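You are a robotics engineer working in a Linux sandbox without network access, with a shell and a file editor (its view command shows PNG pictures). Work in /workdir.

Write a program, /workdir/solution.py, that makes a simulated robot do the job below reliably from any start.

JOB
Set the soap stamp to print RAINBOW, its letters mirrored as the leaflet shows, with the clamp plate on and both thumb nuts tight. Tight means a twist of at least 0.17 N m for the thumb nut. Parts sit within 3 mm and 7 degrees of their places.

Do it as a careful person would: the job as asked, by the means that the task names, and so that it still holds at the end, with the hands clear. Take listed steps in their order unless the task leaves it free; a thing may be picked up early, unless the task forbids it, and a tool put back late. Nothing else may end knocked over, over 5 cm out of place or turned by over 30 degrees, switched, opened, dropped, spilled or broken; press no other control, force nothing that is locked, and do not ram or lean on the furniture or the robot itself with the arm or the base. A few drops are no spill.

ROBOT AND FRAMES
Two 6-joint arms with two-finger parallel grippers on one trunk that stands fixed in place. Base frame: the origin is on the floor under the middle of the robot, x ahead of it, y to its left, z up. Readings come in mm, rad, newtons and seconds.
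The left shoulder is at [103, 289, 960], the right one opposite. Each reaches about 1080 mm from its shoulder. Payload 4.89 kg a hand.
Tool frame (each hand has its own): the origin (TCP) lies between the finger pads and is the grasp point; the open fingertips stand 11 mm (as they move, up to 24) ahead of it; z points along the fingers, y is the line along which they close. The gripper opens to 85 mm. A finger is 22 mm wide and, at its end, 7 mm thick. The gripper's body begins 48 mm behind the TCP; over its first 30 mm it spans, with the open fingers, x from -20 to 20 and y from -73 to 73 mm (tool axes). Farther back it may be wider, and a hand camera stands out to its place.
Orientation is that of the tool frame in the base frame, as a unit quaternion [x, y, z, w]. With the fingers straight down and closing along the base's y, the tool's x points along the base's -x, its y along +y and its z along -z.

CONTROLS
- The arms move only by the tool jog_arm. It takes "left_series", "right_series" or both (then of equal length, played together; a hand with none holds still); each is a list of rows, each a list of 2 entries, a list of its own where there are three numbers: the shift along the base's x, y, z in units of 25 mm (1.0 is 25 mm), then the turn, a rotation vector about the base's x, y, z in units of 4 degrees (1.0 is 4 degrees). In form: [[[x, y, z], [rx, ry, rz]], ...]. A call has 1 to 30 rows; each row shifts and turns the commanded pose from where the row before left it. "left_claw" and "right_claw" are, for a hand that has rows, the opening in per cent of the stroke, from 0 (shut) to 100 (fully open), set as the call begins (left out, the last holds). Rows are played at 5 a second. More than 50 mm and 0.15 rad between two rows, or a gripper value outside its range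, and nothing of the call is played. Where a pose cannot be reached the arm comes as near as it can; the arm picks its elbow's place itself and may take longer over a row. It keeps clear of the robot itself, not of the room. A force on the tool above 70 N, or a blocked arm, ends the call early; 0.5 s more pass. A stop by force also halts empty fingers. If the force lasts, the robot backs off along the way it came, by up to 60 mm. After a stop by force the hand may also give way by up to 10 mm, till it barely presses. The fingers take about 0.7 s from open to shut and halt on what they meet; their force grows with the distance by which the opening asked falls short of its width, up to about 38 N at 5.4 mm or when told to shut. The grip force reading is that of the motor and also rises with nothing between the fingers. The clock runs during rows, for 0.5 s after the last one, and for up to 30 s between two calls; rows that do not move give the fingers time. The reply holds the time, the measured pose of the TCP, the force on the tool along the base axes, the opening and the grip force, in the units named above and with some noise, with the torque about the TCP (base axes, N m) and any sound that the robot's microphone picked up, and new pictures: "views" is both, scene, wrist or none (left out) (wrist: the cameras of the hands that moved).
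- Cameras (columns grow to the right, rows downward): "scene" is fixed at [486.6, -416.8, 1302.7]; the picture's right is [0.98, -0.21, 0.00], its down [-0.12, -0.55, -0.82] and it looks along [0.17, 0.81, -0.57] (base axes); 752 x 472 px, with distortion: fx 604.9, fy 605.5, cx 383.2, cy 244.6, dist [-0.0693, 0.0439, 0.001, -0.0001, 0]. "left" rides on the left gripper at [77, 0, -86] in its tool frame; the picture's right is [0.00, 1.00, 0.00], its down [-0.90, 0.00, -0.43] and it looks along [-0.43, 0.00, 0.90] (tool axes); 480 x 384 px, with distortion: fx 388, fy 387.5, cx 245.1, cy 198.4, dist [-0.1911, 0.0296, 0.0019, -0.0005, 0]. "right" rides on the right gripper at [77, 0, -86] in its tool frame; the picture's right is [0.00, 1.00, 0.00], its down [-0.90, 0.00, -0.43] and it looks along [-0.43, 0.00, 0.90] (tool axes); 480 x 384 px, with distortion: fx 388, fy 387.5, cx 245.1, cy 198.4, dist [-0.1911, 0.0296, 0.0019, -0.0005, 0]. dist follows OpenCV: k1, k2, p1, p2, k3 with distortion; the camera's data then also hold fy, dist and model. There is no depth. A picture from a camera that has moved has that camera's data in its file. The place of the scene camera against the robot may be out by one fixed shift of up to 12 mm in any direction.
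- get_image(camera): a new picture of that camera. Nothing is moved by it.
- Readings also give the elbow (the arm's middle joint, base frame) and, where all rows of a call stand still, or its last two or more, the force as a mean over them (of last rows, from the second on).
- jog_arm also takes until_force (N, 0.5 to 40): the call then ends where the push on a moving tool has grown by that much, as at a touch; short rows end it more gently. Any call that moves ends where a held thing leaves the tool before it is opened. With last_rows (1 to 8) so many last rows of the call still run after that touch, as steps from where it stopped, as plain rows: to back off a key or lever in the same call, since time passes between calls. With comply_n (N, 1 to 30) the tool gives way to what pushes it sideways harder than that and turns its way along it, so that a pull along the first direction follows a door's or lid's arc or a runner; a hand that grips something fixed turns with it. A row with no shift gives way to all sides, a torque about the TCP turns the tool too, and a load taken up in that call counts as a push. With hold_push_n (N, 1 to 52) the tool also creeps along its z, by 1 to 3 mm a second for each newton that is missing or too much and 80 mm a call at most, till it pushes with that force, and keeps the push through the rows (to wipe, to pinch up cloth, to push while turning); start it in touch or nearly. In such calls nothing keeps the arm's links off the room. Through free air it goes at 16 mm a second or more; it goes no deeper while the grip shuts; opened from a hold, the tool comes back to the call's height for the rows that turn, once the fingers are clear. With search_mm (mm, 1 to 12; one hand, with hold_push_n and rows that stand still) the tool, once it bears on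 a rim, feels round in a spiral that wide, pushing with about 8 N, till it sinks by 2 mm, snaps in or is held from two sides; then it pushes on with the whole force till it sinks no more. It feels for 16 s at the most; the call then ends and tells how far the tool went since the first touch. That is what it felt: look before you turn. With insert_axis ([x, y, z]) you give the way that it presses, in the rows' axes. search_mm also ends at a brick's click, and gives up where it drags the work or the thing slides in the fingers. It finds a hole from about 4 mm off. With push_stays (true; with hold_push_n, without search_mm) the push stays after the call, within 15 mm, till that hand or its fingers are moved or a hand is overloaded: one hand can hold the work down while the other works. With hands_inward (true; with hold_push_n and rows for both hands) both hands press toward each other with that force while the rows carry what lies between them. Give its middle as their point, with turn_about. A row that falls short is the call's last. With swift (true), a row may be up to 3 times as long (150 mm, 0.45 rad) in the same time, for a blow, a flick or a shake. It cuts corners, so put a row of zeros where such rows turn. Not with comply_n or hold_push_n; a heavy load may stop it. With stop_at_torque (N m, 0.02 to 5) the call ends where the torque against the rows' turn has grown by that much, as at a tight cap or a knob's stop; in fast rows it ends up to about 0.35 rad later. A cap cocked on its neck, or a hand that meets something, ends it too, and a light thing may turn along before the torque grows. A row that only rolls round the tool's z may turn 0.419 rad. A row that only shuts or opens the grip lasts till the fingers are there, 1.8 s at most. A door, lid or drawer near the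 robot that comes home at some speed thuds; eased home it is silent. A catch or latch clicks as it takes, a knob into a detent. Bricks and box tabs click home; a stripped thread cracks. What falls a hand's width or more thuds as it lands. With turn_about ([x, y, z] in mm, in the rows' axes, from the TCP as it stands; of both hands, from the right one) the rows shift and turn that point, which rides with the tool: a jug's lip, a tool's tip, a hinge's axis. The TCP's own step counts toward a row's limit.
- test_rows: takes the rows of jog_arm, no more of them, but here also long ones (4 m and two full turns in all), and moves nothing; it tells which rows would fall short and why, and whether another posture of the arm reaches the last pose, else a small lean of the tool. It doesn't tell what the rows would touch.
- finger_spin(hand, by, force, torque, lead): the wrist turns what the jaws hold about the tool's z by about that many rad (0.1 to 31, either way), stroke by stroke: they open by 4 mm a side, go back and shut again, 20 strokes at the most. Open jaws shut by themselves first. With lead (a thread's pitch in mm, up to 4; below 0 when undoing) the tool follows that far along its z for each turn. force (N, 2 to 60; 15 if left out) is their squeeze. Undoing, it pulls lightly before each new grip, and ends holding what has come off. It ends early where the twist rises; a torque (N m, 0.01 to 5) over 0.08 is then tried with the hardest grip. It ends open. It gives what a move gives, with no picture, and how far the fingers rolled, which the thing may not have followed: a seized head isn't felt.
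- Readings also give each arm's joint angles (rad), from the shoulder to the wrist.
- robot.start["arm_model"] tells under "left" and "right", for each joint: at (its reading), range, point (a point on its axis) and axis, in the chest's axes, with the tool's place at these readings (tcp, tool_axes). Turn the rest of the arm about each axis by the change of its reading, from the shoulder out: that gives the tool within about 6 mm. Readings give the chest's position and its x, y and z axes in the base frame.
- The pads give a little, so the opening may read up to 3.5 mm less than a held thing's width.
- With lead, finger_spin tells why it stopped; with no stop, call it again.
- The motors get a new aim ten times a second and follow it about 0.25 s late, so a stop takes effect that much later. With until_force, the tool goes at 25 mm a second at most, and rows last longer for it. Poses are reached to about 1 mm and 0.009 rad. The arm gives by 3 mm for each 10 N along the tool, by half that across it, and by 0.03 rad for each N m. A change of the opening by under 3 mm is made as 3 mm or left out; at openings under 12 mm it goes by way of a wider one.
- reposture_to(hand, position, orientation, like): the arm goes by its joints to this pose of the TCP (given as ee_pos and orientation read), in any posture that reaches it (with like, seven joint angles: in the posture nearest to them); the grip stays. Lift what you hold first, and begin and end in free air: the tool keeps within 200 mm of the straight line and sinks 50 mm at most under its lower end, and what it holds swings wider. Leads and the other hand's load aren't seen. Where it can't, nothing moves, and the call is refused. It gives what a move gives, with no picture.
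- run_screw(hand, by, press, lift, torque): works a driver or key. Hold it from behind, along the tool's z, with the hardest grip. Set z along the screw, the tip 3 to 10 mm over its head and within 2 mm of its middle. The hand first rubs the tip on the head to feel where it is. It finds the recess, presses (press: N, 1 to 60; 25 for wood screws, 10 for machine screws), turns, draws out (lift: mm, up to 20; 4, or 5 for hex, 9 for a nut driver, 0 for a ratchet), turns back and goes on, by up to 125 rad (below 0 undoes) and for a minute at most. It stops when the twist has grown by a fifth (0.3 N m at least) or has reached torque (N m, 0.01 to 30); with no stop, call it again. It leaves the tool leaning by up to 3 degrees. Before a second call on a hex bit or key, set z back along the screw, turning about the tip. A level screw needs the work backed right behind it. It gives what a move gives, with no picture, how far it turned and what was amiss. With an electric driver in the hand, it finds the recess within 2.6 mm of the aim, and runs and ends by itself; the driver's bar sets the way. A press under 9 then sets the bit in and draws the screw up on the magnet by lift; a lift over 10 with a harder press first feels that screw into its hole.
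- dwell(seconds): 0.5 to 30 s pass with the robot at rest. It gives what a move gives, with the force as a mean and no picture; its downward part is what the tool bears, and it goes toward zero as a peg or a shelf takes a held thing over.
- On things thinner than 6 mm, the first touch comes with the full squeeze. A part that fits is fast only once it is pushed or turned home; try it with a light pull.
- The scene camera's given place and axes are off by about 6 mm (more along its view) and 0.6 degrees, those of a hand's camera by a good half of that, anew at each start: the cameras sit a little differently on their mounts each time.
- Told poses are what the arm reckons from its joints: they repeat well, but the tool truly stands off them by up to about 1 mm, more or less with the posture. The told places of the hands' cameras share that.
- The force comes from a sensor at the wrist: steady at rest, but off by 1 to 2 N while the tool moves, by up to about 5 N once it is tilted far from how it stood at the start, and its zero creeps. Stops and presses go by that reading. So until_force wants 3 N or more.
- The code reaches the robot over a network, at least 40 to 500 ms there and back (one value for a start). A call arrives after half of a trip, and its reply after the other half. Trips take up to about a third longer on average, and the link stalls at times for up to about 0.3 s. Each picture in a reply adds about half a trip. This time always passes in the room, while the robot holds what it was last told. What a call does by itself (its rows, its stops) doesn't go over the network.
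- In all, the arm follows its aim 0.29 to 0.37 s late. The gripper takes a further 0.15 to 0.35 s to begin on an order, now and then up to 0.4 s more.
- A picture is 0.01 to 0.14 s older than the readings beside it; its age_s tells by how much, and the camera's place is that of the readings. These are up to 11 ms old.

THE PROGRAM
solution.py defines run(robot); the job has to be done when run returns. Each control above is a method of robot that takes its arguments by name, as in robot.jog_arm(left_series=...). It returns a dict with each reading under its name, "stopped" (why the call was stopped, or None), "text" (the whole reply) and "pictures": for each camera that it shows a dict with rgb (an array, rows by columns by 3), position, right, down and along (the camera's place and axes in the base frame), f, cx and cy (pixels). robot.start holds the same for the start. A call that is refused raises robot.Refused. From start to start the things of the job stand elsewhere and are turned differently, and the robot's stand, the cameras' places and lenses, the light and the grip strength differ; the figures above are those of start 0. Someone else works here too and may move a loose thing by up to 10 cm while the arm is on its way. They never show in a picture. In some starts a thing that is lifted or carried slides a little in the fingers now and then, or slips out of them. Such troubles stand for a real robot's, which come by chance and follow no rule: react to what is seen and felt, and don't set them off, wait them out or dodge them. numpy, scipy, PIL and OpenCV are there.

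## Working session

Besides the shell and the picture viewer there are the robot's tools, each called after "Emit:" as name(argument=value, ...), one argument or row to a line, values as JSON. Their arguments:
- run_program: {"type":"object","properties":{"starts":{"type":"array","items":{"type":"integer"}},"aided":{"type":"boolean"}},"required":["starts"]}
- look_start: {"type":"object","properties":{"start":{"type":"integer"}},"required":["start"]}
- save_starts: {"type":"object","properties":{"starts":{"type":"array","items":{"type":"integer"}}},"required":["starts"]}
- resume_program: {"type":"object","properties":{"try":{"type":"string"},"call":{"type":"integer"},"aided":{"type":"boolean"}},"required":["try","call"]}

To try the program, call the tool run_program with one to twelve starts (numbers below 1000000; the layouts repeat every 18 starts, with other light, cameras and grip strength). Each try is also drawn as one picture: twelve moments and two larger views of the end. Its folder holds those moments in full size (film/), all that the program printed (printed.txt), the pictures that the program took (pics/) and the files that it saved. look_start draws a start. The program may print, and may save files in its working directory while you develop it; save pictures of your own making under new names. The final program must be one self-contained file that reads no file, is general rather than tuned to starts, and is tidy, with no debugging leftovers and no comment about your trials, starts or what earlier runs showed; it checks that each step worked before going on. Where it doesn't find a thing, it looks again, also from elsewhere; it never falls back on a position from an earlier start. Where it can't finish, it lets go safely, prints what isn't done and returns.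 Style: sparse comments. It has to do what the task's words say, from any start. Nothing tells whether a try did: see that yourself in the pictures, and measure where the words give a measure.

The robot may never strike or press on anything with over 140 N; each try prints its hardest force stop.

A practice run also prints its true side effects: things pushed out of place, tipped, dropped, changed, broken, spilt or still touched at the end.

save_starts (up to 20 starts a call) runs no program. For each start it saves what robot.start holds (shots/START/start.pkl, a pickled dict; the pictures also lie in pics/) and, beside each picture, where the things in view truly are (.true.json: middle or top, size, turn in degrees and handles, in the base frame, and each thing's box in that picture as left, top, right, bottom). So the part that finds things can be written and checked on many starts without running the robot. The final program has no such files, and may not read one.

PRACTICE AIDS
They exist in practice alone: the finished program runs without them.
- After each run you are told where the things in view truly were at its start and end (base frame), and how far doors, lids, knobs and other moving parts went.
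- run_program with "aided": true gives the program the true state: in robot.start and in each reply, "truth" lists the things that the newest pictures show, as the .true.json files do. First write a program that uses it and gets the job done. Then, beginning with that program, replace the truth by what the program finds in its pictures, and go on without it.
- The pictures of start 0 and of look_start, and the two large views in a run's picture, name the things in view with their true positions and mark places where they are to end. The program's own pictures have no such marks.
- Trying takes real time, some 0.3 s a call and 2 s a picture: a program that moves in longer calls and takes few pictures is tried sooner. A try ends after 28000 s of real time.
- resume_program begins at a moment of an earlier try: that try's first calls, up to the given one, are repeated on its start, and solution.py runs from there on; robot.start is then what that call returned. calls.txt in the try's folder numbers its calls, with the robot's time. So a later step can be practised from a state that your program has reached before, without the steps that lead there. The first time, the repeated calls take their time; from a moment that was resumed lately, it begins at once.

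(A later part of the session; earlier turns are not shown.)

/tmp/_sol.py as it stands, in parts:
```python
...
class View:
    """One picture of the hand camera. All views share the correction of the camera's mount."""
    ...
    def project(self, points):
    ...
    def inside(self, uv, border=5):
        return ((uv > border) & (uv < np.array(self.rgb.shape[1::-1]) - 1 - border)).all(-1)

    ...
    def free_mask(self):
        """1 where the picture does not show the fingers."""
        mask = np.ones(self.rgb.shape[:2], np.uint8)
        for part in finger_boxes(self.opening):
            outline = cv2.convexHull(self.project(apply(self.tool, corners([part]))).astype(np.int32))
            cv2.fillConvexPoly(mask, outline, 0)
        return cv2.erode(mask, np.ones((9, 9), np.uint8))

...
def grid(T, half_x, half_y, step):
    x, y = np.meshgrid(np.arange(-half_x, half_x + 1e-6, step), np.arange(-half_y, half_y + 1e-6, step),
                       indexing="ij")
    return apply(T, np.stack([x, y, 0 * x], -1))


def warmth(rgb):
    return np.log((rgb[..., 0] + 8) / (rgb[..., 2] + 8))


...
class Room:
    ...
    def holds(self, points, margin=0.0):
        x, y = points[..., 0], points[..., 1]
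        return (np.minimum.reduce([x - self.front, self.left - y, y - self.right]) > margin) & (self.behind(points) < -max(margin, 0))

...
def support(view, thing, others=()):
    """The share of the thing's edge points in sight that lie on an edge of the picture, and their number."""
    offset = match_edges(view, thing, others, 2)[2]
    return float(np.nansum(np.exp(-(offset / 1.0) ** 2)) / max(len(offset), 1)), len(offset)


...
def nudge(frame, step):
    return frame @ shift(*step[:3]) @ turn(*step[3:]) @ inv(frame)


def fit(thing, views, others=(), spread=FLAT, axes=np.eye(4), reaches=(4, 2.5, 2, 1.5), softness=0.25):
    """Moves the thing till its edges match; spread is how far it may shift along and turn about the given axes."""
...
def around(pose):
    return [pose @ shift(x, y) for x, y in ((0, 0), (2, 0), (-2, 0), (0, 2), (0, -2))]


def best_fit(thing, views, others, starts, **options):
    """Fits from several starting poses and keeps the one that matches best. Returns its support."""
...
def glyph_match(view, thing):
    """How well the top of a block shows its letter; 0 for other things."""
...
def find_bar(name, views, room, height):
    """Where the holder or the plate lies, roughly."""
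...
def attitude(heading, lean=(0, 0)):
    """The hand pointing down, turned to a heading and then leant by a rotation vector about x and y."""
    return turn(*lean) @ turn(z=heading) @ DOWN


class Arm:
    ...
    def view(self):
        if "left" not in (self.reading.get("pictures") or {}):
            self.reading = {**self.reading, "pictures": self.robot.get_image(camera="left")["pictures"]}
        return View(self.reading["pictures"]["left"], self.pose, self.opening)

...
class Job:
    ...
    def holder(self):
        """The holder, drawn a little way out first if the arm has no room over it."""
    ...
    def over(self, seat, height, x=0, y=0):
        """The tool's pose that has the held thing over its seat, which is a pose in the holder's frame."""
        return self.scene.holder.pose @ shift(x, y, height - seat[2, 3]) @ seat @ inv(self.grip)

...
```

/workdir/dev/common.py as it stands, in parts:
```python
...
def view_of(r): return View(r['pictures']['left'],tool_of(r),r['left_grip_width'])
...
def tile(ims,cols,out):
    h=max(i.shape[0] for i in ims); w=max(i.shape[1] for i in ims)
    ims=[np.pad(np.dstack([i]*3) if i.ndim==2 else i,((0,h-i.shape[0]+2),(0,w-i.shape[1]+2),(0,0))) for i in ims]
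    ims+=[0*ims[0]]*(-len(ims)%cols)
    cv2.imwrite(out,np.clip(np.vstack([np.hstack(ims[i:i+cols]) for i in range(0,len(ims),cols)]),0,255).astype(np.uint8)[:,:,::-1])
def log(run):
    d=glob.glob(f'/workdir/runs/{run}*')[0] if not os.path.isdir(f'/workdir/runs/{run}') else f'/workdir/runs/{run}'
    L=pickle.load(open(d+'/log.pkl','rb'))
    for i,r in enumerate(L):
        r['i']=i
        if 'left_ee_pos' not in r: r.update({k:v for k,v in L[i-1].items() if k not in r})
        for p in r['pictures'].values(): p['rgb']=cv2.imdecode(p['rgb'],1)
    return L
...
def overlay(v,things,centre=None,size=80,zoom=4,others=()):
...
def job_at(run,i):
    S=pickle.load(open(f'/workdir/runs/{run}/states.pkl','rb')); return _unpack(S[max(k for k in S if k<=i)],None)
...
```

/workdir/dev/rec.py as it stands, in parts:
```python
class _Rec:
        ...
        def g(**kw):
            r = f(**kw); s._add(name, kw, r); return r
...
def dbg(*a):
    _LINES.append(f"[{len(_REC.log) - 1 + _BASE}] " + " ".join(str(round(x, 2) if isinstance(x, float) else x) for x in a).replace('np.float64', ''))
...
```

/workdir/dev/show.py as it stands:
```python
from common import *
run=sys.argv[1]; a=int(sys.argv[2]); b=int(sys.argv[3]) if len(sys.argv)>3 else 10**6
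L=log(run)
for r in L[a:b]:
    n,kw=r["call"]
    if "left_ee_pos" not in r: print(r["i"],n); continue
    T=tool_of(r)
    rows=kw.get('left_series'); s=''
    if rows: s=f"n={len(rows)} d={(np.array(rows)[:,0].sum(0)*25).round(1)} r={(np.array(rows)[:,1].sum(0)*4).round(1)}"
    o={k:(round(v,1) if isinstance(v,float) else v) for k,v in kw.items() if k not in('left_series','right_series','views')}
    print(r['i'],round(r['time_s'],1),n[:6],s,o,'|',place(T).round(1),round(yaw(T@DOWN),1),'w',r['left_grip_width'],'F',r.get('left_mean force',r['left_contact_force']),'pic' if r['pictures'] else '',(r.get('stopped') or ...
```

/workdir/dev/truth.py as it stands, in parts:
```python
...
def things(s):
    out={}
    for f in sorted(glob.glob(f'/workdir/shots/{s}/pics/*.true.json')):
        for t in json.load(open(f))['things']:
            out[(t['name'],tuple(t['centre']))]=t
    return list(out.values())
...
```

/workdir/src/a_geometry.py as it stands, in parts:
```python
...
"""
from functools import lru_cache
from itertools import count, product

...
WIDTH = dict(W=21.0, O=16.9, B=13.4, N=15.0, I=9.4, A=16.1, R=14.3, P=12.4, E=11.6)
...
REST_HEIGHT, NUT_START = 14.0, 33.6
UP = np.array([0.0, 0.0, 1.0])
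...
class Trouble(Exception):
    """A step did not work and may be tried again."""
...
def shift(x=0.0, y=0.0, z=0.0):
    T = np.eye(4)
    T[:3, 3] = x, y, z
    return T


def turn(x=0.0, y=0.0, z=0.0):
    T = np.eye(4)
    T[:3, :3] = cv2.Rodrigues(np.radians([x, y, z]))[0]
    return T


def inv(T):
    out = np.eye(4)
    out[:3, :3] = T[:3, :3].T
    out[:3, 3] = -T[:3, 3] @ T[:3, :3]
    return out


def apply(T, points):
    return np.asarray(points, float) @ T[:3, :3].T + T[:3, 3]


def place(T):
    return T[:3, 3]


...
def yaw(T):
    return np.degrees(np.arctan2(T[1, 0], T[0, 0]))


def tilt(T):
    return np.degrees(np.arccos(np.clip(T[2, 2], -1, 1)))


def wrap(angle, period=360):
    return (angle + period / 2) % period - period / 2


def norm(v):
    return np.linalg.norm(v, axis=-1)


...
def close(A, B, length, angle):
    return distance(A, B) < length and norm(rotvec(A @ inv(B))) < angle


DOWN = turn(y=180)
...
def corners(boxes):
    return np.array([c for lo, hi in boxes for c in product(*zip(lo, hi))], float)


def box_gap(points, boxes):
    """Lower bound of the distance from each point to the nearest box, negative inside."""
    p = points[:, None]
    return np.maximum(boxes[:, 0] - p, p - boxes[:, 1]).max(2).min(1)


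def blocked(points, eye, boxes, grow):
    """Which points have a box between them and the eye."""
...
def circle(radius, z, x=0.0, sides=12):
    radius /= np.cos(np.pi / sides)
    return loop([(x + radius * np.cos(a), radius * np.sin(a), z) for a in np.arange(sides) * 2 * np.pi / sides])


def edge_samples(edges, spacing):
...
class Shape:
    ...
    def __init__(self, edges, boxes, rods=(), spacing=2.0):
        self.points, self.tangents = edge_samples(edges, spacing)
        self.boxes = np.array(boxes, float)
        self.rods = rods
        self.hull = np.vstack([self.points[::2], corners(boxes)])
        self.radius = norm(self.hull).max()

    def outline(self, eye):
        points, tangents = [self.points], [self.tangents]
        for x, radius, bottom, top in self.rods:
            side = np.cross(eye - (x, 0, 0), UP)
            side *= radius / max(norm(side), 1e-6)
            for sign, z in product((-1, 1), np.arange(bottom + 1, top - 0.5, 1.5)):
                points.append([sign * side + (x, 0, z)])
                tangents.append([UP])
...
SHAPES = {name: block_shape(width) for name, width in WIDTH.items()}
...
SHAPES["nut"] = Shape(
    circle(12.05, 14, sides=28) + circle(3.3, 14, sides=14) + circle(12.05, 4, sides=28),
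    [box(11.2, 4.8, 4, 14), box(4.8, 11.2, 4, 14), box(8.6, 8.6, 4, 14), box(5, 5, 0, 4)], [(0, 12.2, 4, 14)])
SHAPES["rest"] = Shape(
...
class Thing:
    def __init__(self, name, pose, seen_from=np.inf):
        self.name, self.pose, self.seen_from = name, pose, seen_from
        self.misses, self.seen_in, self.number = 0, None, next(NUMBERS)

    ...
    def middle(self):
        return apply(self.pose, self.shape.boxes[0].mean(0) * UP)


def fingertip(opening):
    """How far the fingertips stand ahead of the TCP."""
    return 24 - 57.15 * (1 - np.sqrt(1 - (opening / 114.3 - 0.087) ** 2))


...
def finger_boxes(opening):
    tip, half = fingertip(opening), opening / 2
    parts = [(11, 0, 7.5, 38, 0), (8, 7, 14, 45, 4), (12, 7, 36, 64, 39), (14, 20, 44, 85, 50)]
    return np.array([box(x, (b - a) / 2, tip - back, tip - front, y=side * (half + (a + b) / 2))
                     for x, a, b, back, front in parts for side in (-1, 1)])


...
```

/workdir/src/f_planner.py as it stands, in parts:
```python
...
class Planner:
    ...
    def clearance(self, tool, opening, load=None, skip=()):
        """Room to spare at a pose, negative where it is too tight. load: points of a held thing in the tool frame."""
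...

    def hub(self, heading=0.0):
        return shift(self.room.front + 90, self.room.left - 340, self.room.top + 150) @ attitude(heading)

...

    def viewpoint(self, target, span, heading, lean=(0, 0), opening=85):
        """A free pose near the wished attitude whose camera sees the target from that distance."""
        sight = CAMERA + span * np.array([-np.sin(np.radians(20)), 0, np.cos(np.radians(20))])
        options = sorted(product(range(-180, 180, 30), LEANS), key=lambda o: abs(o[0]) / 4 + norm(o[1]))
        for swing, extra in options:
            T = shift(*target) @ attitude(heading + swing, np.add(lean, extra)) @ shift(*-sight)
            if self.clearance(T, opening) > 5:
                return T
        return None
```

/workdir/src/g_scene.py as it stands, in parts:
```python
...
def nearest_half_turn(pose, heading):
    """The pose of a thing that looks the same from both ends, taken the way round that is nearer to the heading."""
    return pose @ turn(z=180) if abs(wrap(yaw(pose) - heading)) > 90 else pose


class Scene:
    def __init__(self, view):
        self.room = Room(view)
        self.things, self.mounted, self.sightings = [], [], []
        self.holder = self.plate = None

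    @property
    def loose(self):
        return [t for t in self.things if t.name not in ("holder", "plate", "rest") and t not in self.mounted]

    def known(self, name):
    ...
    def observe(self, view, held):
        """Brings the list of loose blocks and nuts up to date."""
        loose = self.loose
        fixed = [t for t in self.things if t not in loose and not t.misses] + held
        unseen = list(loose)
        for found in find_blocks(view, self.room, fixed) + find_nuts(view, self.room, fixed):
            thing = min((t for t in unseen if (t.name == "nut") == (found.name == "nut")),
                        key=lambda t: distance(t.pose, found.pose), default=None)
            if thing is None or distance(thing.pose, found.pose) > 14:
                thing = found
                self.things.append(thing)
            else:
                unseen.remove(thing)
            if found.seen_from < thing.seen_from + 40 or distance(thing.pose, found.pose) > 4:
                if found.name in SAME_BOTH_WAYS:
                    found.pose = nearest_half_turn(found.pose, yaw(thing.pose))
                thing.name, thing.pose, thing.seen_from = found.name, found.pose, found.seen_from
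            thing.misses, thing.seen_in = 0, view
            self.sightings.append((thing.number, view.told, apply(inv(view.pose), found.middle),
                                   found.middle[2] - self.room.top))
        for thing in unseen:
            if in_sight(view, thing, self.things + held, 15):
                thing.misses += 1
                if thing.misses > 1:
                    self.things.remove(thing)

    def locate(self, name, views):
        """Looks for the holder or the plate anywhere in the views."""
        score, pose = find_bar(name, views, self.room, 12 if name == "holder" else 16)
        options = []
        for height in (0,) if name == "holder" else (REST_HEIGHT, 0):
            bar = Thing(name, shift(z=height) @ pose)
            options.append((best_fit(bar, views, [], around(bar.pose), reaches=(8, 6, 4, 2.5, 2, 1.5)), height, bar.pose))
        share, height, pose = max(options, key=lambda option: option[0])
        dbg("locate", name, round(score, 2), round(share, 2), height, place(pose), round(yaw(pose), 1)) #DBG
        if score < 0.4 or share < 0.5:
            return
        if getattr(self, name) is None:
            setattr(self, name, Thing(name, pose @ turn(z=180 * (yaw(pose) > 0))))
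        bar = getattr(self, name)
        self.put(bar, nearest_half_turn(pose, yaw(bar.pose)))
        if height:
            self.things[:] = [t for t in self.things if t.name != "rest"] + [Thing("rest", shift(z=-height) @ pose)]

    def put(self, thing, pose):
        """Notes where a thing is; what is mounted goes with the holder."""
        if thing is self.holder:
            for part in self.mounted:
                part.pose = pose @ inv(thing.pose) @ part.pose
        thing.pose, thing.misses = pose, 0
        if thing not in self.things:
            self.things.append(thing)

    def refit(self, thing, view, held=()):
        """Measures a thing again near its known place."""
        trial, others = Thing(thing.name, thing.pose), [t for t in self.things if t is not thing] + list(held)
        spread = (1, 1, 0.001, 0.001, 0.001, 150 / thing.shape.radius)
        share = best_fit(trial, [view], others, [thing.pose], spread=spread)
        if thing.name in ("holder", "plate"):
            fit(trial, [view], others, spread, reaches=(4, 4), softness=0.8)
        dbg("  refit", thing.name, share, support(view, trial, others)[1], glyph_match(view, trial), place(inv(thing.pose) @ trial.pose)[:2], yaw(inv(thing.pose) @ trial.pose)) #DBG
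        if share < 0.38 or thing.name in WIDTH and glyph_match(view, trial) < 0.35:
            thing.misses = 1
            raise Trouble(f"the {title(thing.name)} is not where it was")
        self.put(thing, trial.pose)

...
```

View /workdir/view/a.png

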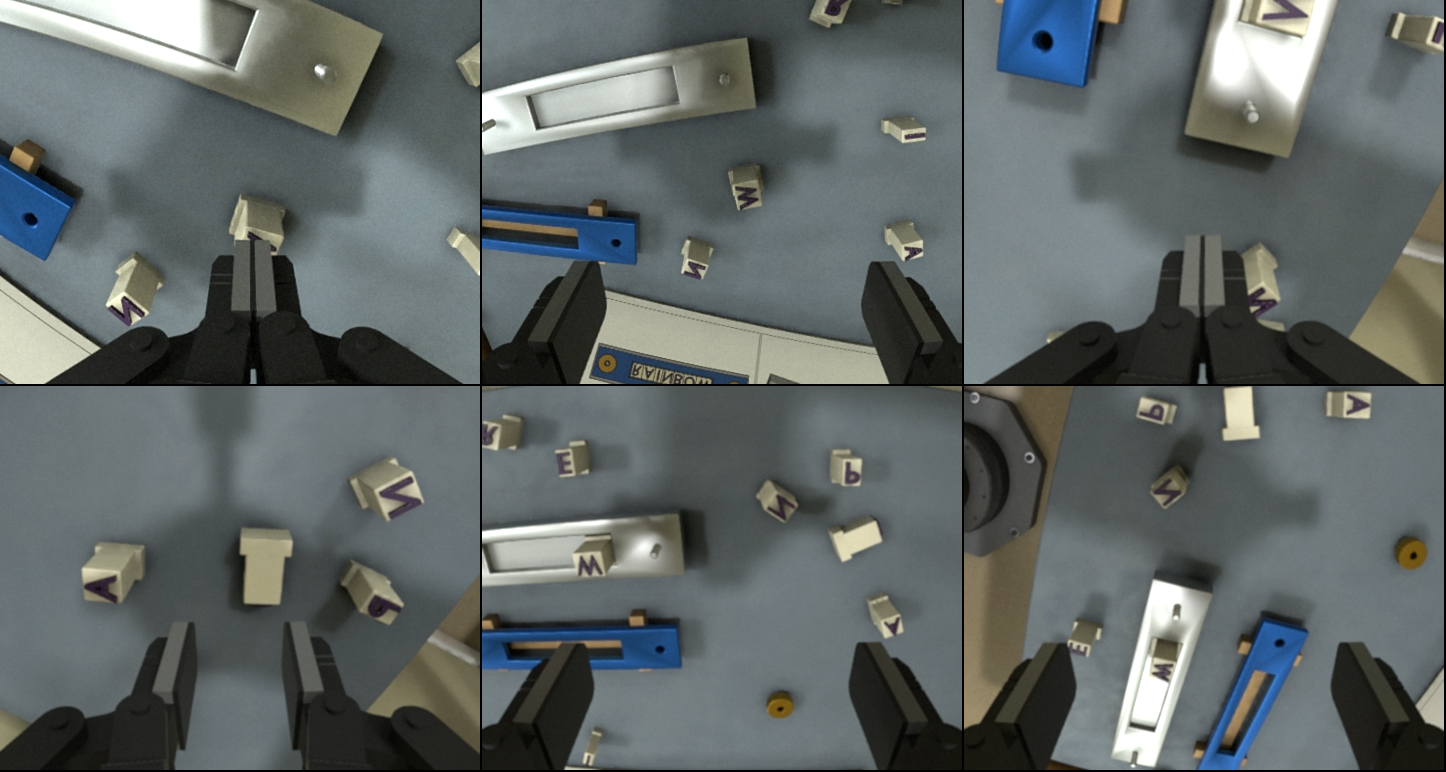

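```bash
cd /workdir && cp -r src bak/src_0930 && cat > src/d_vision2.py <<'E'


# Finding a thing that has fallen and may lie any way up

def stances(name):
    """The poses in which a thing can lie on a level top, the upright one first."""
    turns = [turn()]
    if name in WIDTH:
        turns += [turn(y=90), turn(y=-90), turn(x=96.6), turn(x=-96.6), turn(x=180)]
    if name == "nut":
        turns += [turn(x=90) @ turn(z=angle) for angle in range(0, 360, 90)] + [turn(x=180)]
    shape = SHAPES[name]
    return [shift(*-apply(T, shape.centre)[:2], -apply(T, shape.hull)[:, 2].min()) @ T for T in turns]


@lru_cache(None)
def aspects(name):
    """Many lines of sight; for each, pairs of points along the edges that show; and points inside the solid."""
    shape, random = SHAPES[name], np.random.default_rng(0)
    directions, pairs = Rotation.random(500, random).apply(UP), []
    for eye in shape.centre + 250 * directions:
        points, tangents = shape.outline(eye)
        shown = np.flatnonzero(~blocked(points, eye, shape.boxes, -0.25))
        pick = shown[np.linspace(0, len(shown) - 1, 48).astype(int)] if len(shown) else np.zeros(48, int)
        pairs.append([points[pick], points[pick] + tangents[pick]])
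    low, high = shape.boxes[np.arange(16) % min(len(shape.boxes), 4)].transpose(1, 0, 2)
    inner = low + (high - low) * random.uniform(0.15, 0.85, (16, 3))
    return directions, np.array(pairs) - shape.centre, inner - shape.centre


class Clues:
    """What a view shows that the known things do not explain: edges, by their direction, and a thing's colour."""

    def __init__(self, name, view, room, others):
        self.name, self.view = name, view
        covered = 1 - view.free_mask()
        for other in others:
            for part in other.shape.boxes:
                outline = view.project(apply(other.pose, corners([part]))).round().astype(np.int32)
                if other.shape.radius < 50:
                    cv2.fillConvexPoly(covered, cv2.convexHull(outline), 1)
            for u, v in view.project(apply(other.pose, other.shape.frame(apply(inv(other.pose), view.eye)))):
                cv2.circle(covered, (round(u), round(v)), 1, 1, -1)
        self.open = cv2.dilate(covered, np.ones((3, 3), np.uint8)) == 0
        image = cv2.GaussianBlur(np.sqrt(view.rgb), (0, 0), 0.8)
        gx, gy = cv2.Sobel(image, -1, 1, 0), cv2.Sobel(image, -1, 0, 1)
        angle = np.arctan2(2 * (gx * gy).sum(2), (gx * gx - gy * gy).sum(2)) / 2
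        strength = norm(np.dstack([gx, gy]))
        strength *= 100 / max(4 * np.median(strength), 1.6)
        edges = self.open & (cv2.Canny(*[(strength * f(angle)).astype(np.int16) for f in (np.cos, np.sin)], 100, 200,
                                       L2gradient=True) > 0)
        self.distances = np.array([cv2.distanceTransform(
            np.uint8(~(edges & (abs(wrap(np.degrees(angle) - 90 - 15 * k, 180)) < 20))), cv2.DIST_L2, 3) for k in range(12)])
        cast = cv2.GaussianBlur(warmth(view.rgb), (0, 0), 1) - room.tone
        glare = view.rgb[..., 1] / np.median(view.rgb[..., 1]) - 1.4
        colour = dict(plate=-cast / 0.5, nut=np.maximum(cast / 0.3 - 1, glare)).get(name, np.maximum(cast / 0.2, glare / 0.3))
        self.colour = np.clip(colour, 0, 1)
        self.interest = cv2.GaussianBlur(np.float32(edges * cv2.dilate(self.colour, np.ones((5, 5)))), (0, 0), 9)

    def look_up(self, image, points, default, *layer):
        uv = self.view.project(points)
        valid = self.view.inside(uv, 0)
        u, v = np.moveaxis(np.where(valid[..., None], uv.round(), 0).astype(int), -1, 0)
        return np.where(valid & self.open[v, u], image[(*layer, v, u)], default)

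    def score(self, rotations, centres, blur):
        """How well each of many poses of the thing accounts for the clues."""
        directions, pairs, inner = aspects(self.name)
        pairs = pairs[np.argmax(rotations.inv().apply(self.view.eye - centres) @ directions.T, 1)]
        matrices = rotations.as_matrix().transpose(0, 2, 1)
        points, ahead = (pairs[:, k] @ matrices + centres[:, None] for k in (0, 1))
        du, dv = np.moveaxis(self.view.project(ahead) - self.view.project(points), -1, 0)
        layer = np.round(np.degrees(np.arctan2(dv, du)) / 15).astype(int) % 12
        edges = 1 / (1 + (self.look_up(self.distances, points, 1.5 * blur, layer) / blur) ** 2)
        return edges.mean(1) * (0.3 + 0.7 * self.look_up(self.colour, inner @ matrices + centres[:, None], 0.5).mean(1))


def evolve(clues, rotations, centres, floor, random):
    """Breeds the poses that fit the clues best. Returns the best one."""
    shape = SHAPES[clues[0].name]
    spans = abs(shape.hull - shape.centre).max(0)
    levers = np.sqrt(spans @ spans - spans ** 2)
    box = corners(shape.boxes) - shape.centre
    for step in 5.0 * 0.75 ** np.arange(9):
        centres[:, 2] = np.maximum(centres[:, 2], floor - 1 - (rotations.as_matrix()[:, 2] @ box.T).min(1))
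        order = np.argsort(-sum(clue.score(rotations, centres, 1 + step) for clue in clues))
        pose = shift(*centres[order[0]]) @ turn(*rotations[order[0]].as_rotvec(degrees=True)) @ shift(*-shape.centre)
        parents = np.tile(order[:int(40 * step) + 10], 12)
        noise = 0.5 * step * random.normal(size=(len(parents), 6)) * (np.arange(len(parents)) >= len(parents) / 12)[:, None]
        rotations = rotations[parents] * Rotation.from_rotvec(noise[:, 3:] / levers)
        centres = centres[parents] + noise[:, :3]
    return pose


def find_stray(name, views, room, others):
    """The likeliest pose of a thing that all these views show, and how well it fits."""
    clues, random = [Clues(name, view, room, others) for view in views], np.random.default_rng(0)
    count, seeds = 4000, []
    if name in ("holder", "plate"):
        pose = find_bar(name, views, room, 16)[1]
        for roll in (0, -30, 30):
            turns = random.normal((roll, 0, yaw(pose)), (12, 5, 3), (count, 3))
            seeds.append((Rotation.from_euler("xyz", turns, degrees=True), random.normal(place(pose) + 18 * UP, (6, 6, 12), (count, 3))))
    else:
        cells = np.vstack([grid(shift(room.front + 190, room.left - 300, room.top + z), 200, 300, 5).reshape(-1, 3)
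                           for z in range(8, 60, 6)])
        cells = cells[room.holds(cells, 8)]
        interest = np.sort([clue.look_up(clue.interest, cells, 0.01) for clue in clues], 0)[-3:].prod(0)
        resting = Rotation.from_matrix(np.array(stances(name))[:, :3, :3])
        for _ in range(4):
            centre = cells[interest.argmax()]
            interest[norm(cells - centre) < 28] = 0
            level = Rotation.from_rotvec(random.uniform(0, 2 * np.pi, (count, 1)) * UP) * resting[np.arange(count) % len(resting)]
            seeds += [(rotations, random.normal(centre, 6, (count, 3))) for rotations in (level, Rotation.random(count, random))]
    options = []
    for rotations, centres in seeds:
        thing = Thing(name, evolve(clues, rotations, centres, room.top, random))
        fit(thing, views, others, (1, 1, 1, 3, 3, 3), reaches=(2.5, 2, 1.5))
        rotation = Rotation.from_matrix(thing.pose[None, :3, :3])
        options.append((np.mean([clue.score(rotation, thing.middle[None], 1.5) for clue in clues]), thing.pose))
    find_stray.dbg = options, clues #DBG
    return max(options, key=lambda option: option[0])
E
python3 - <<'E'
import re
p='/workdir/src/a_geometry.py'; s=open(p).read()
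s=s.replace("""        self.radius = norm(self.hull).max()
""","""        self.radius = norm(self.hull).max()
        self.centre = self.boxes[0].mean(0) * UP

    def frame(self, eye):
        \"\"\"Points close together on all edges that show from the eye.\"\"\"
        ribs = [(a, b) for part in self.boxes for a, b in combinations(corners([part]), 2) if np.sum(a != b) == 1]
        points = np.vstack([edge_samples(ribs, 1.0)[0], self.outline(eye)[0]])
        return points[~blocked(points, eye, self.boxes, -0.25)]
""")
s=s.replace("from itertools import count, product","from itertools import combinations, count, islice, product")
s=s.replace("return apply(self.pose, self.shape.boxes[0].mean(0) * UP)","return apply(self.pose, self.shape.centre)")
s=s.replace("""circle(12.05, 4, sides=28),
    [box(11.2, 4.8, 4, 14), box(4.8, 11.2, 4, 14), box(8.6, 8.6, 4, 14), box(5, 5, 0, 4)], [(0, 12.2, 4, 14)])""","""circle(12.05, 4, sides=28),
    [box(11.2, 4.8, 4, 14), box(4.8, 11.2, 4, 14), box(8.6, 8.6, 4, 14), box(5, 5, 0, 4)], [(0, 12.2, 4, 14)])""")
open(p,'w').write(s)
E
cat > dev/h1.py <<'E'
from common import *
def draw(v,t,others,size=150):
    return overlay(v,[t],t.middle,size,int(450/size) if size<300 else 1.5,others or [t])
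if __name__=='__main__':
    ims=[]
    for run,name,idx in (('016_start87','O',(35,36,37)),('016_start88','plate',(145,146))):
        L=log(run); job=job_at(run,idx[0]); View.mount=L[idx[0]]['mount']
        others=[t for t in job.scene.things if t.name!=name and not t.misses]
        views=[view_of(L[i]) for i in idx]
        t0=time.time(); sc,pose=find_stray(name,views,job.room,others); print(name,sc,time.time()-t0)
        for s,T in find_stray.dbg[0]: print('   ',round(s,2),Thing(name,T).middle,T[:3,2],round(np.mean([support(v,Thing(name,T),others)[0] for v in views]),2))
        t=Thing(name,pose)
        ims+=[draw(v,t,others,150 if name!='plate' else 300) for v in views][:2]
        c=find_stray.dbg[1][0]
        ims.append(np.dstack([255*(c.distances.min(0)==0),120*c.colour,90*~c.open]))
    tile(ims,3,'/workdir/view/a.png')
E
cd dev && python3 h1.py
```

```text
O 0.7118051 4.201958656311035
    0.69 [595.25 361.85 747.97] [-0.43  0.9   0.  ] 0.84
    0.7 [595.22 361.63 748.29] [-0.42  0.91 -0.02] 0.82
    0.71 [595.29 361.65 748.08] [-0.42  0.91 -0.02] 0.83
    0.68 [595.21 361.84 748.05] [-0.43  0.9   0.01] 0.84
    0.43 [591.32 360.02 755.02] [-0.41  0.91 -0.07] 0.42
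    0.42 [592.84 361.07 759.44] [-0.41  0.9  -0.1 ] 0.37
    0.35 [588.68 353.88 773.97] [ 0.49 -0.01 -0.87] 0.28
    0.38 [592.27 352.07 765.92] [-0.39 -0.08  0.92] 0.28
plate 0.7484124 1.616124153137207
    0.74 [675.66 146.8  753.43] [-0.45 -0.01  0.89] 0.79
    0.75 [675.71 146.78 753.1 ] [-0.45 -0.01  0.89] 0.79
    0.74 [675.83 146.68 752.42] [-0.39 -0.    0.92] 0.77
```

View /workdir/view/a.png

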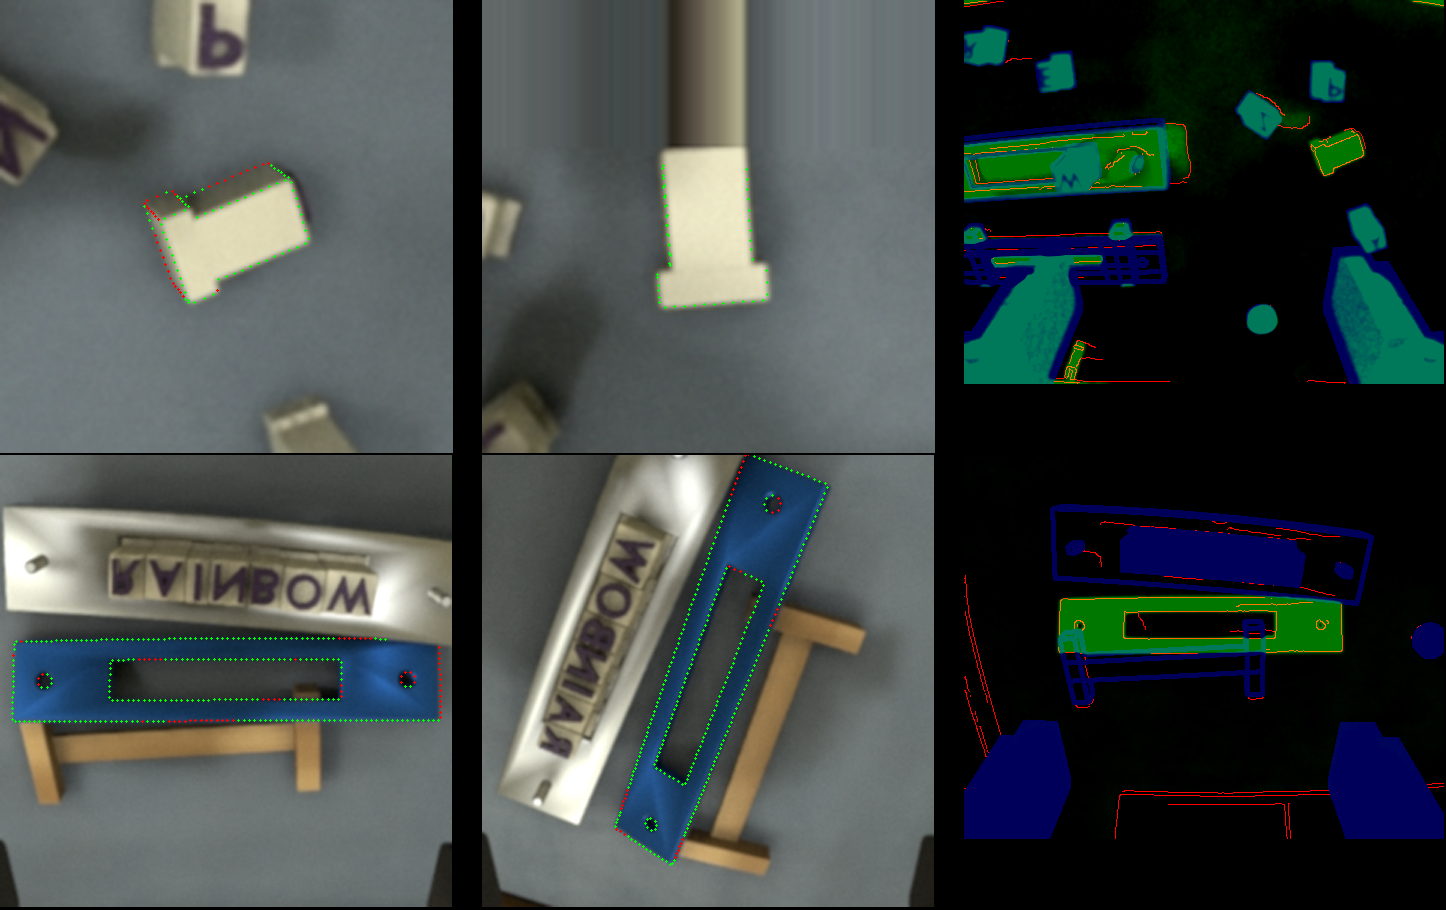

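```bash
cd /workdir && python3 dev/show.py 016_start88 131 146 | cut -c1-200; cat runs/016_start88/printed.txt | head; grep -n "locate\|refit plate" runs/016_start88/dbg.txt
```

```text
131 288.9 jog_ar n=5 d=[99.9 16.4 -7.8] r=[-0.2  0.2  8.6] {'left_claw': 61.2} | [718.  119.9 837.4] -85.9 w 51.6 F [0.35, -0.5, 0.17] pic  
132 293.0 jog_ar n=15 d=[  0.4  -0.3 -60. ] r=[-0.3 -0.  -0.1] {'until_force': 7} | [718.7 118.8 777.7] -85.9 w 51.6 F [0.27, -0.46, 0.6]   
133 295.2 jog_ar n=1 d=[0. 0. 0.] r=[0. 0. 0.] {'left_claw': 0.0} | [718.7 118.5 777.8] -85.9 w 40.0 F [0.29, -0.44, 0.46]   
134 295.2 get_im  {'camera': 'left'} | [718.7 118.5 777.8] -85.9 w 40.0 F [0.29, -0.44, 0.46] pic  
135 297.3 jog_ar n=5 d=[ 0.  0. 56.] r=[0. 0. 0.] {} | [718.6 118.3 834.2] -85.9 w 29.1 F [0.1, -0.3, -0.2]  stopped in row 5 (left hand): the held thing left the tool; the comman 
136 298.6 jog_ar n=2 d=[0. 0. 3.] r=[-0. -0. -0.] {} | [718.4 118.4 837. ] -85.9 w 0.0 F [0.2, -0.7, -0.2]   
137 302.3 jog_ar n=14 d=[-25.5   1.3  98.8] r=[-0.  -0.  85.9] {'left_claw': 100.0} | [693.4 119.7 935.6] -0.1 w 85.2 F [0.26, -0.46, 0.13] pic  
138 306.7 jog_ar n=14 d=[ 16.3  -1.6 -98.2] r=[  0.2   0.2 -86.4] {'left_claw': 61.2} | [710.4 118.9 837.1] -86.4 w 52.4 F [0.32, -0.5, 0.64] pic  
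139 310.8 jog_ar n=15 d=[ -0.8  -0.4 -59.7] r=[-0.5 -0.  -0.1] {'until_force': 7} | [709.6 118.4 777.3] -86.4 w 52.4 F [0.46, -0.53, 0.31]   
140 313.1 jog_ar n=1 d=[0. 0. 0.] r=[0. 0. 0.] {'left_claw': 0.0} | [709.6 118.4 777.5] -86.4 w 40.0 F [0.49, -0.55, 0.51]   
141 313.1 get_im  {'camera': 'left'} | [709.6 118.4 777.5] -86.4 w 40.0 F [0.49, -0.55, 0.51] pic  
142 315.2 jog_ar n=5 d=[ 0.  0. 56.] r=[-0. -0. -0.] {} | [709.  118.4 833.5] -86.4 w 40.0 F [0.3, -0.7, -1.3]   
143 316.7 jog_ar n=4 d=[-31.2  30.6  -4. ] r=[-0.1 -0.  -8.4] {} | [678.3 148.8 829.4] -94.8 w 0.0 F [0.05, -0.39, 0.05] pic stopped in row 4 (left hand): the held thing left the tool; the comman 
144 318.1 jog_ar n=2 d=[0. 0. 3.] r=[ 0.  0. -0.] {} | [678.4 148.7 832.4] -94.8 w 0.0 F [0.5, -0.7, -0.1]   
145 322.0 jog_ar n=15 d=[-25.6   0.7 103.4] r=[ 0.2  0.3 94.8] {'left_claw': 100.0} | [652.2 149.9 936.3] -0.1 w 85.2 F [0.36, -0.29, -0.03] pic  
a move was stopped: stopped in row 5 (left hand): the held thing left the tool; the commanded pose is now the measured one; trying again
a move was stopped: stopped in row 4 (left hand): the held thing left the tool; the commanded pose is now the measured one; trying again
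the plate cannot be reached; trying again
the plate cannot be reached; trying again
the plate cannot be reached; trying again
the plate cannot be reached; trying again
not finished: the plate cannot be reached
1:[7] locate holder 0.72 0.82 0 [623.04 153.9  740.  ] -94.6
2:[7] locate plate 0.8 0.8 14.0 [718.4  119.39 754.  ] -85.9
97:[131]   refit plate 0.68 271 0.0 [-0.2   0.03] -0.03
102:[137] locate plate 0.83 0.85 14.0 [709.71 118.06 753.88] -86.5
103:[138]   refit plate 0.64 271 0.0 [-0.47 -0.05] -0.01
108:[145] locate plate 0.78 0.41 0 [676.17 147.74 739.88] -89.6
109:[146] locate plate 0.92 0.61 0 [675.04 146.75 739.88] -89.5
```

```bash
cd /workdir && cat > src/h_grasps.py <<'E'


# Grasps

HOVER = shift(z=-60)
LIFT = shift(z=56)


class Grasp:
    """The pads close on a width along the y axis of a frame that is fixed in the thing.

    The tool leans about that axis and is canted off it. The frame's origin lies side mm from the pads' middle
    and depth mm from their end. tool is the tool's pose in the thing's frame.
    """

    def __init__(self, frame, width, lean=0, side=0, depth=8, spare=12, cant=0):
        self.frame, self.width, self.opening = frame, width, round(width + spare)
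        self.tool = frame @ turn(x=cant) @ turn(y=lean) @ DOWN @ shift(side, 0, depth - fingertip(width))

    def squared(self, grip):
        """The pads draw the thing to their middle and turn it till its faces lie flat on them."""
        frame = grip @ self.frame
        twist = np.degrees(np.cross(frame[:3, 1], (0, 1, 0)))
        return nudge(shift(*place(frame)), np.r_[0, -frame[1, 3], 0, twist]) @ grip

    def closed(self):
        """This grasp as it is once the fingers have shut."""
        grasp = copy(self)
        grasp.tool = inv(self.squared(inv(self.tool)))
        return grasp

    def lowest(self, pose):
        return apply(pose @ self.tool, corners(finger_boxes(self.width)[:2]))[:, 2].min()

    def fits(self, shape):
        """Whether the fingers pass the thing and meet nothing of it but the faces meant."""
        return (box_gap(apply(inv(self.tool), shape.points), finger_boxes(self.opening)).min() > 1.5
                and box_gap(apply(inv(self.closed().tool), shape.points), finger_boxes(self.width)).min() > -0.7)


def slope(tool):
    return 180 - tilt(tool)


def fitting_grasps(name, pose):
    """The grasps with which a thing can go straight to its place, best first."""
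    if name in WIDTH:
        # The fingers keep off the side that faces the letters set before.
        return [Grasp(shift(max(0, 12.5 - WIDTH[name] / 2), 0, 22) @ turn(z=heading), 18) for heading in (0, 180)]
    if name == "nut":
        return [Grasp(shift(z=12) @ turn(z=heading - yaw(pose)), 25) for heading in range(0, 360, 30)]
    options = product((0, 20, -20, 40, -40), (0, 180), (0, 10, -10, 20, -20, 30, -30))
    width, margin = (40, 1.5) if name == "plate" else (48, 3)
    grasps = []
    for x, heading, lean in sorted(options, key=lambda o: abs(o[0]) + abs(o[2])):
        grasp = Grasp(shift(x, 0, 8) @ turn(z=heading), width, lean, lean / 6)
        grasp.tool = shift(z=max(0, margin - grasp.lowest(np.eye(4)))) @ grasp.tool
        grasps.append(grasp)
    return grasps


def faces(name):
    """Pairs of faces that the pads can take: a frame between them, their distance, and how poor a hold they give."""
    if name in WIDTH:
        return [(shift(z=22), 18, 0), (shift(z=22) @ turn(z=90), WIDTH[name], 0), (shift(z=18) @ turn(x=90), 36, 30)]
    if name == "nut":
        return [(shift(z=9.5) @ turn(z=a), 25, 0) for a in range(0, 180, 30)] + [(shift(z=7) @ turn(x=90), 14, 30)]
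    if name == "holder":
        return [(shift(x, 0, 10), 48, abs(x)) for x in range(-40, 41, 20)]
    return ([(shift(x, 0, 4), 40, abs(x) / 2) for x in range(-90, 91, 15)]
            + [(shift(x, y, 4), 10, 25 + abs(x) / 2) for x in range(-40, 41, 20) for y in (-14.7, 14.7)])


def moving_grasps(name, pose, stance):
    """Grasps that take a thing from a pose to a stance on the table: groups of near variants, the best first."""
    groups = []
    for (frame, width, cost), heading, share in product(faces(name), (0, 180), (0, 0.5, 1)):
        frame = frame @ turn(z=heading)
        rise = np.degrees(np.arctan2((pose @ frame)[2, 1], (pose @ frame)[2, 2]))
        cant = -share * wrap(rise, 180)
        if abs((stance @ frame)[2, 1]) > 0.15 or abs(cant) > 32 or (share and abs(cant) < 5):
            continue
        for lean in range(-180, 180, 9):
            steepest = max(slope(pose @ Grasp(frame, width, lean, cant=cant).tool),
                           slope(stance @ Grasp(frame, width, lean).tool))
            if steepest < 57:
                groups.append((steepest + cost + 1.5 * abs(cant), frame, width, lean, cant))
    for _, frame, width, lean, cant in sorted(groups, key=lambda group: group[0]):
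        variants = (Grasp(frame, width, lean, side, depth, spare, cant)
                    for spare, depth, side in product((12, 7), (8, 5, 2.5), (0, 5, -5, 9, -9)))
        yield (g for g in variants if g.closed().lowest(stance) > 1.3 and g.fits(SHAPES[name]))
E
python3 - <<'E'
def sub(p,a,b,n=1):
    p='/workdir/src/'+p; s=open(p).read(); assert s.count(a)>=1,(p,a); open(p,'w').write(s.replace(a,b) if n==0 else s.replace(a,b,n))
sub('a_geometry.py',"from functools import lru_cache\n","from copy import copy\nfrom functools import lru_cache\n")
sub('a_geometry.py',"""    def __init__(self, name, pose, seen_from=np.inf):
        self.name, self.pose, self.seen_from = name, pose, seen_from
""","""    \"\"\"A stray is a thing that has fallen and does not stand squarely on the table.\"\"\"

    stray = False

    def __init__(self, name, pose, seen_from=np.inf):
        self.name, self.pose, self.seen_from = name, pose, seen_from
""")
sub('f_planner.py',"def viewpoint(self, target, span, heading, lean=(0, 0), opening=85):","def viewpoint(self, target, span, heading, slant=0):")
sub('f_planner.py',"""        for swing, extra in options:
            T = shift(*target) @ attitude(heading + swing, np.add(lean, extra)) @ shift(*-sight)
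            if self.clearance(T, opening) > 5:
                return T
        return None""","""        for swing, lean in options:
            T = shift(*target) @ attitude(heading + swing, lean) @ turn(y=-slant) @ shift(*-sight)
            if self.clearance(T, 85) > 5:
                return T
        raise Trouble("no free place to look from")""")
sub('f_planner.py',"""    def hub(""","""    def vacant(self, thing, pose, margin):
        \"\"\"Whether a thing would stand on the table at that pose, that far from all else.\"\"\"
        hull = apply(pose, thing.shape.hull)
        return self.room.holds(hull, 10).all() and all(
            box_gap(apply(inv(pose), apply(other.pose, other.shape.hull) * (1, 1, 0) + UP * (self.room.top + 5)),
                    np.array([[thing.shape.hull.min(0), thing.shape.hull.max(0)]])).min() > margin
            for other in self.things if other is not thing and not (thing.name == "holder" and other.mounted))

    def hub(""") if 0 else None
# scene
sub('g_scene.py',"""        self.holder = self.plate = None
""","""        self.holder, self.last_seen = None, {}
""")
sub('g_scene.py',"""        return [t for t in self.things if t.name not in ("holder", "plate", "rest") and t not in self.mounted]
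""","""        \"\"\"The blocks and nuts that stand on the table.\"\"\"
        return [t for t in self.things if t.name not in ("holder", "plate", "rest") and t not in self.mounted and not t.stray]
""")
sub('g_scene.py',"""                if thing.misses > 1:
                    self.things.remove(thing)
""","""                if thing.misses > 1:
                    self.forget(thing)

    def forget(self, thing):
        self.things.remove(thing)
        self.last_seen[thing.name] = thing.middle
""")
s=open('/workdir/src/g_scene.py').read()
a=s.index("        if getattr(self, name) is None:"); b=s.index("    def put(self")
s=s[:a]+'''        self.admit(Thing(name, pose @ turn(z=180 * (yaw(pose) > 0))))
        if height:
            self.things.append(Thing("rest", shift(z=-height) @ pose))

    def admit(self, thing):
        """Lists a thing that has been found, in place of what was wrongly thought to be there."""
        for other in [t for t in self.things if t not in self.mounted and t.name not in ("holder", "rest")]:
            if other.name == thing.name == "plate" or (
                    other in self.loose and thing.shape.radius < 50 and norm(other.middle - thing.middle) < 12 + 18 * other.misses):
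                self.forget(other)
        if thing.name == "holder":
            self.holder = self.holder or thing
            self.put(self.holder, nearest_half_turn(thing.pose, yaw(self.holder.pose)))
        else:
            self.put(thing, thing.pose)

    def hunt(self, name, views):
        """Looks in several views of one place for a thing that may lie any way up, and for what it has knocked over."""
        for fixture in [t for t in self.things if t.name in ("holder", "rest") and not t.misses]:
            trial = Thing(fixture.name, fixture.pose)
            others = [t for t in self.things if t is not fixture]
            if best_fit(trial, views, others, around(trial.pose), reaches=(8, 5, 3, 2, 1.5)) > 0.5:
                self.put(fixture, trial.pose)
        standing, found = self.loose, self.stray(name, views)
        if found and (found.stray or name in ("holder", "plate")):
            self.admit(found)
        for view in views:
            self.observe(view, [])
        knocked = (self.stray(t.name, views) for t in standing if t not in self.things)
        for thing in chain([found], knocked):
            if thing and all(t.misses or norm(t.middle - thing.middle) > 8 for t in self.things):
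                thing.stray = True
                self.admit(thing)

    def stray(self, name, views):
        """A thing of that shape that the views show and that is not known yet, if there is one."""
        others = [t for t in self.things if not t.misses]
        score, pose = find_stray(name, views, self.room, others)
        thing = Thing(name, pose)
        dbg("  stray", name, score, thing.middle, pose[2, :3], [round(float(o[0]), 2) for o in find_stray.dbg[0]]) #DBG
        if score < 0.5:
            return None
        thing.stray = True
        tops = [self.room.top] + [self.room.top + REST_HEIGHT] * (name == "plate")
        for top, (k, stance) in product(tops, enumerate(stances(name))):
            level = shift(*thing.middle[:2], top) @ turn(z=heading_between(stance, pose)) @ stance
            if close(level @ shift(*thing.shape.centre), pose @ shift(*thing.shape.centre), 2.2, 7):
                thing.pose, thing.stray = level, k > 0
                fit(thing, views, others, (1, 1, 0.001, 0.001, 0.001, 3), reaches=(2.5, 2, 1.5))
        return thing

'''+s[b:]
s=s.replace('''        if share < 0.38 or thing.name in WIDTH and glyph_match(view, trial) < 0.35:
            thing.misses = 1
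''','''        if share < 0.38 or thing.name in WIDTH and not thing.stray and glyph_match(view, trial) < 0.35:
            thing.misses = 1
            if thing.stray:
                self.forget(thing)
''')
s=s.replace('''class Scene:''','''def heading_between(A, B):
    """The turn about the upright that brings the attitude A nearest to B."""
    T = B @ inv(A)
    return np.degrees(np.arctan2(T[1, 0] - T[0, 1], T[0, 0] + T[1, 1]))


class Scene:''')
open('/workdir/src/g_scene.py','w').write(s)
sub('a_geometry.py',"import combinations,","import chain, combinations,")
E
grep -n "def stances" -A10 src/d_vision2.py
```

```text
5:def stances(name):
6-    """The poses in which a thing can lie on a level top, the upright one first."""
7-    turns = [turn()]
8-    if name in WIDTH:
9-        turns += [turn(y=90), turn(y=-90), turn(x=96.6), turn(x=-96.6), turn(x=180)]
10-    if name == "nut":
11-        turns += [turn(x=90) @ turn(z=angle) for angle in range(0, 360, 90)] + [turn(x=180)]
12-    shape = SHAPES[name]
13-    return [shift(*-apply(T, shape.centre)[:2], -apply(T, shape.hull)[:, 2].min()) @ T for T in turns]
14-
15-
```

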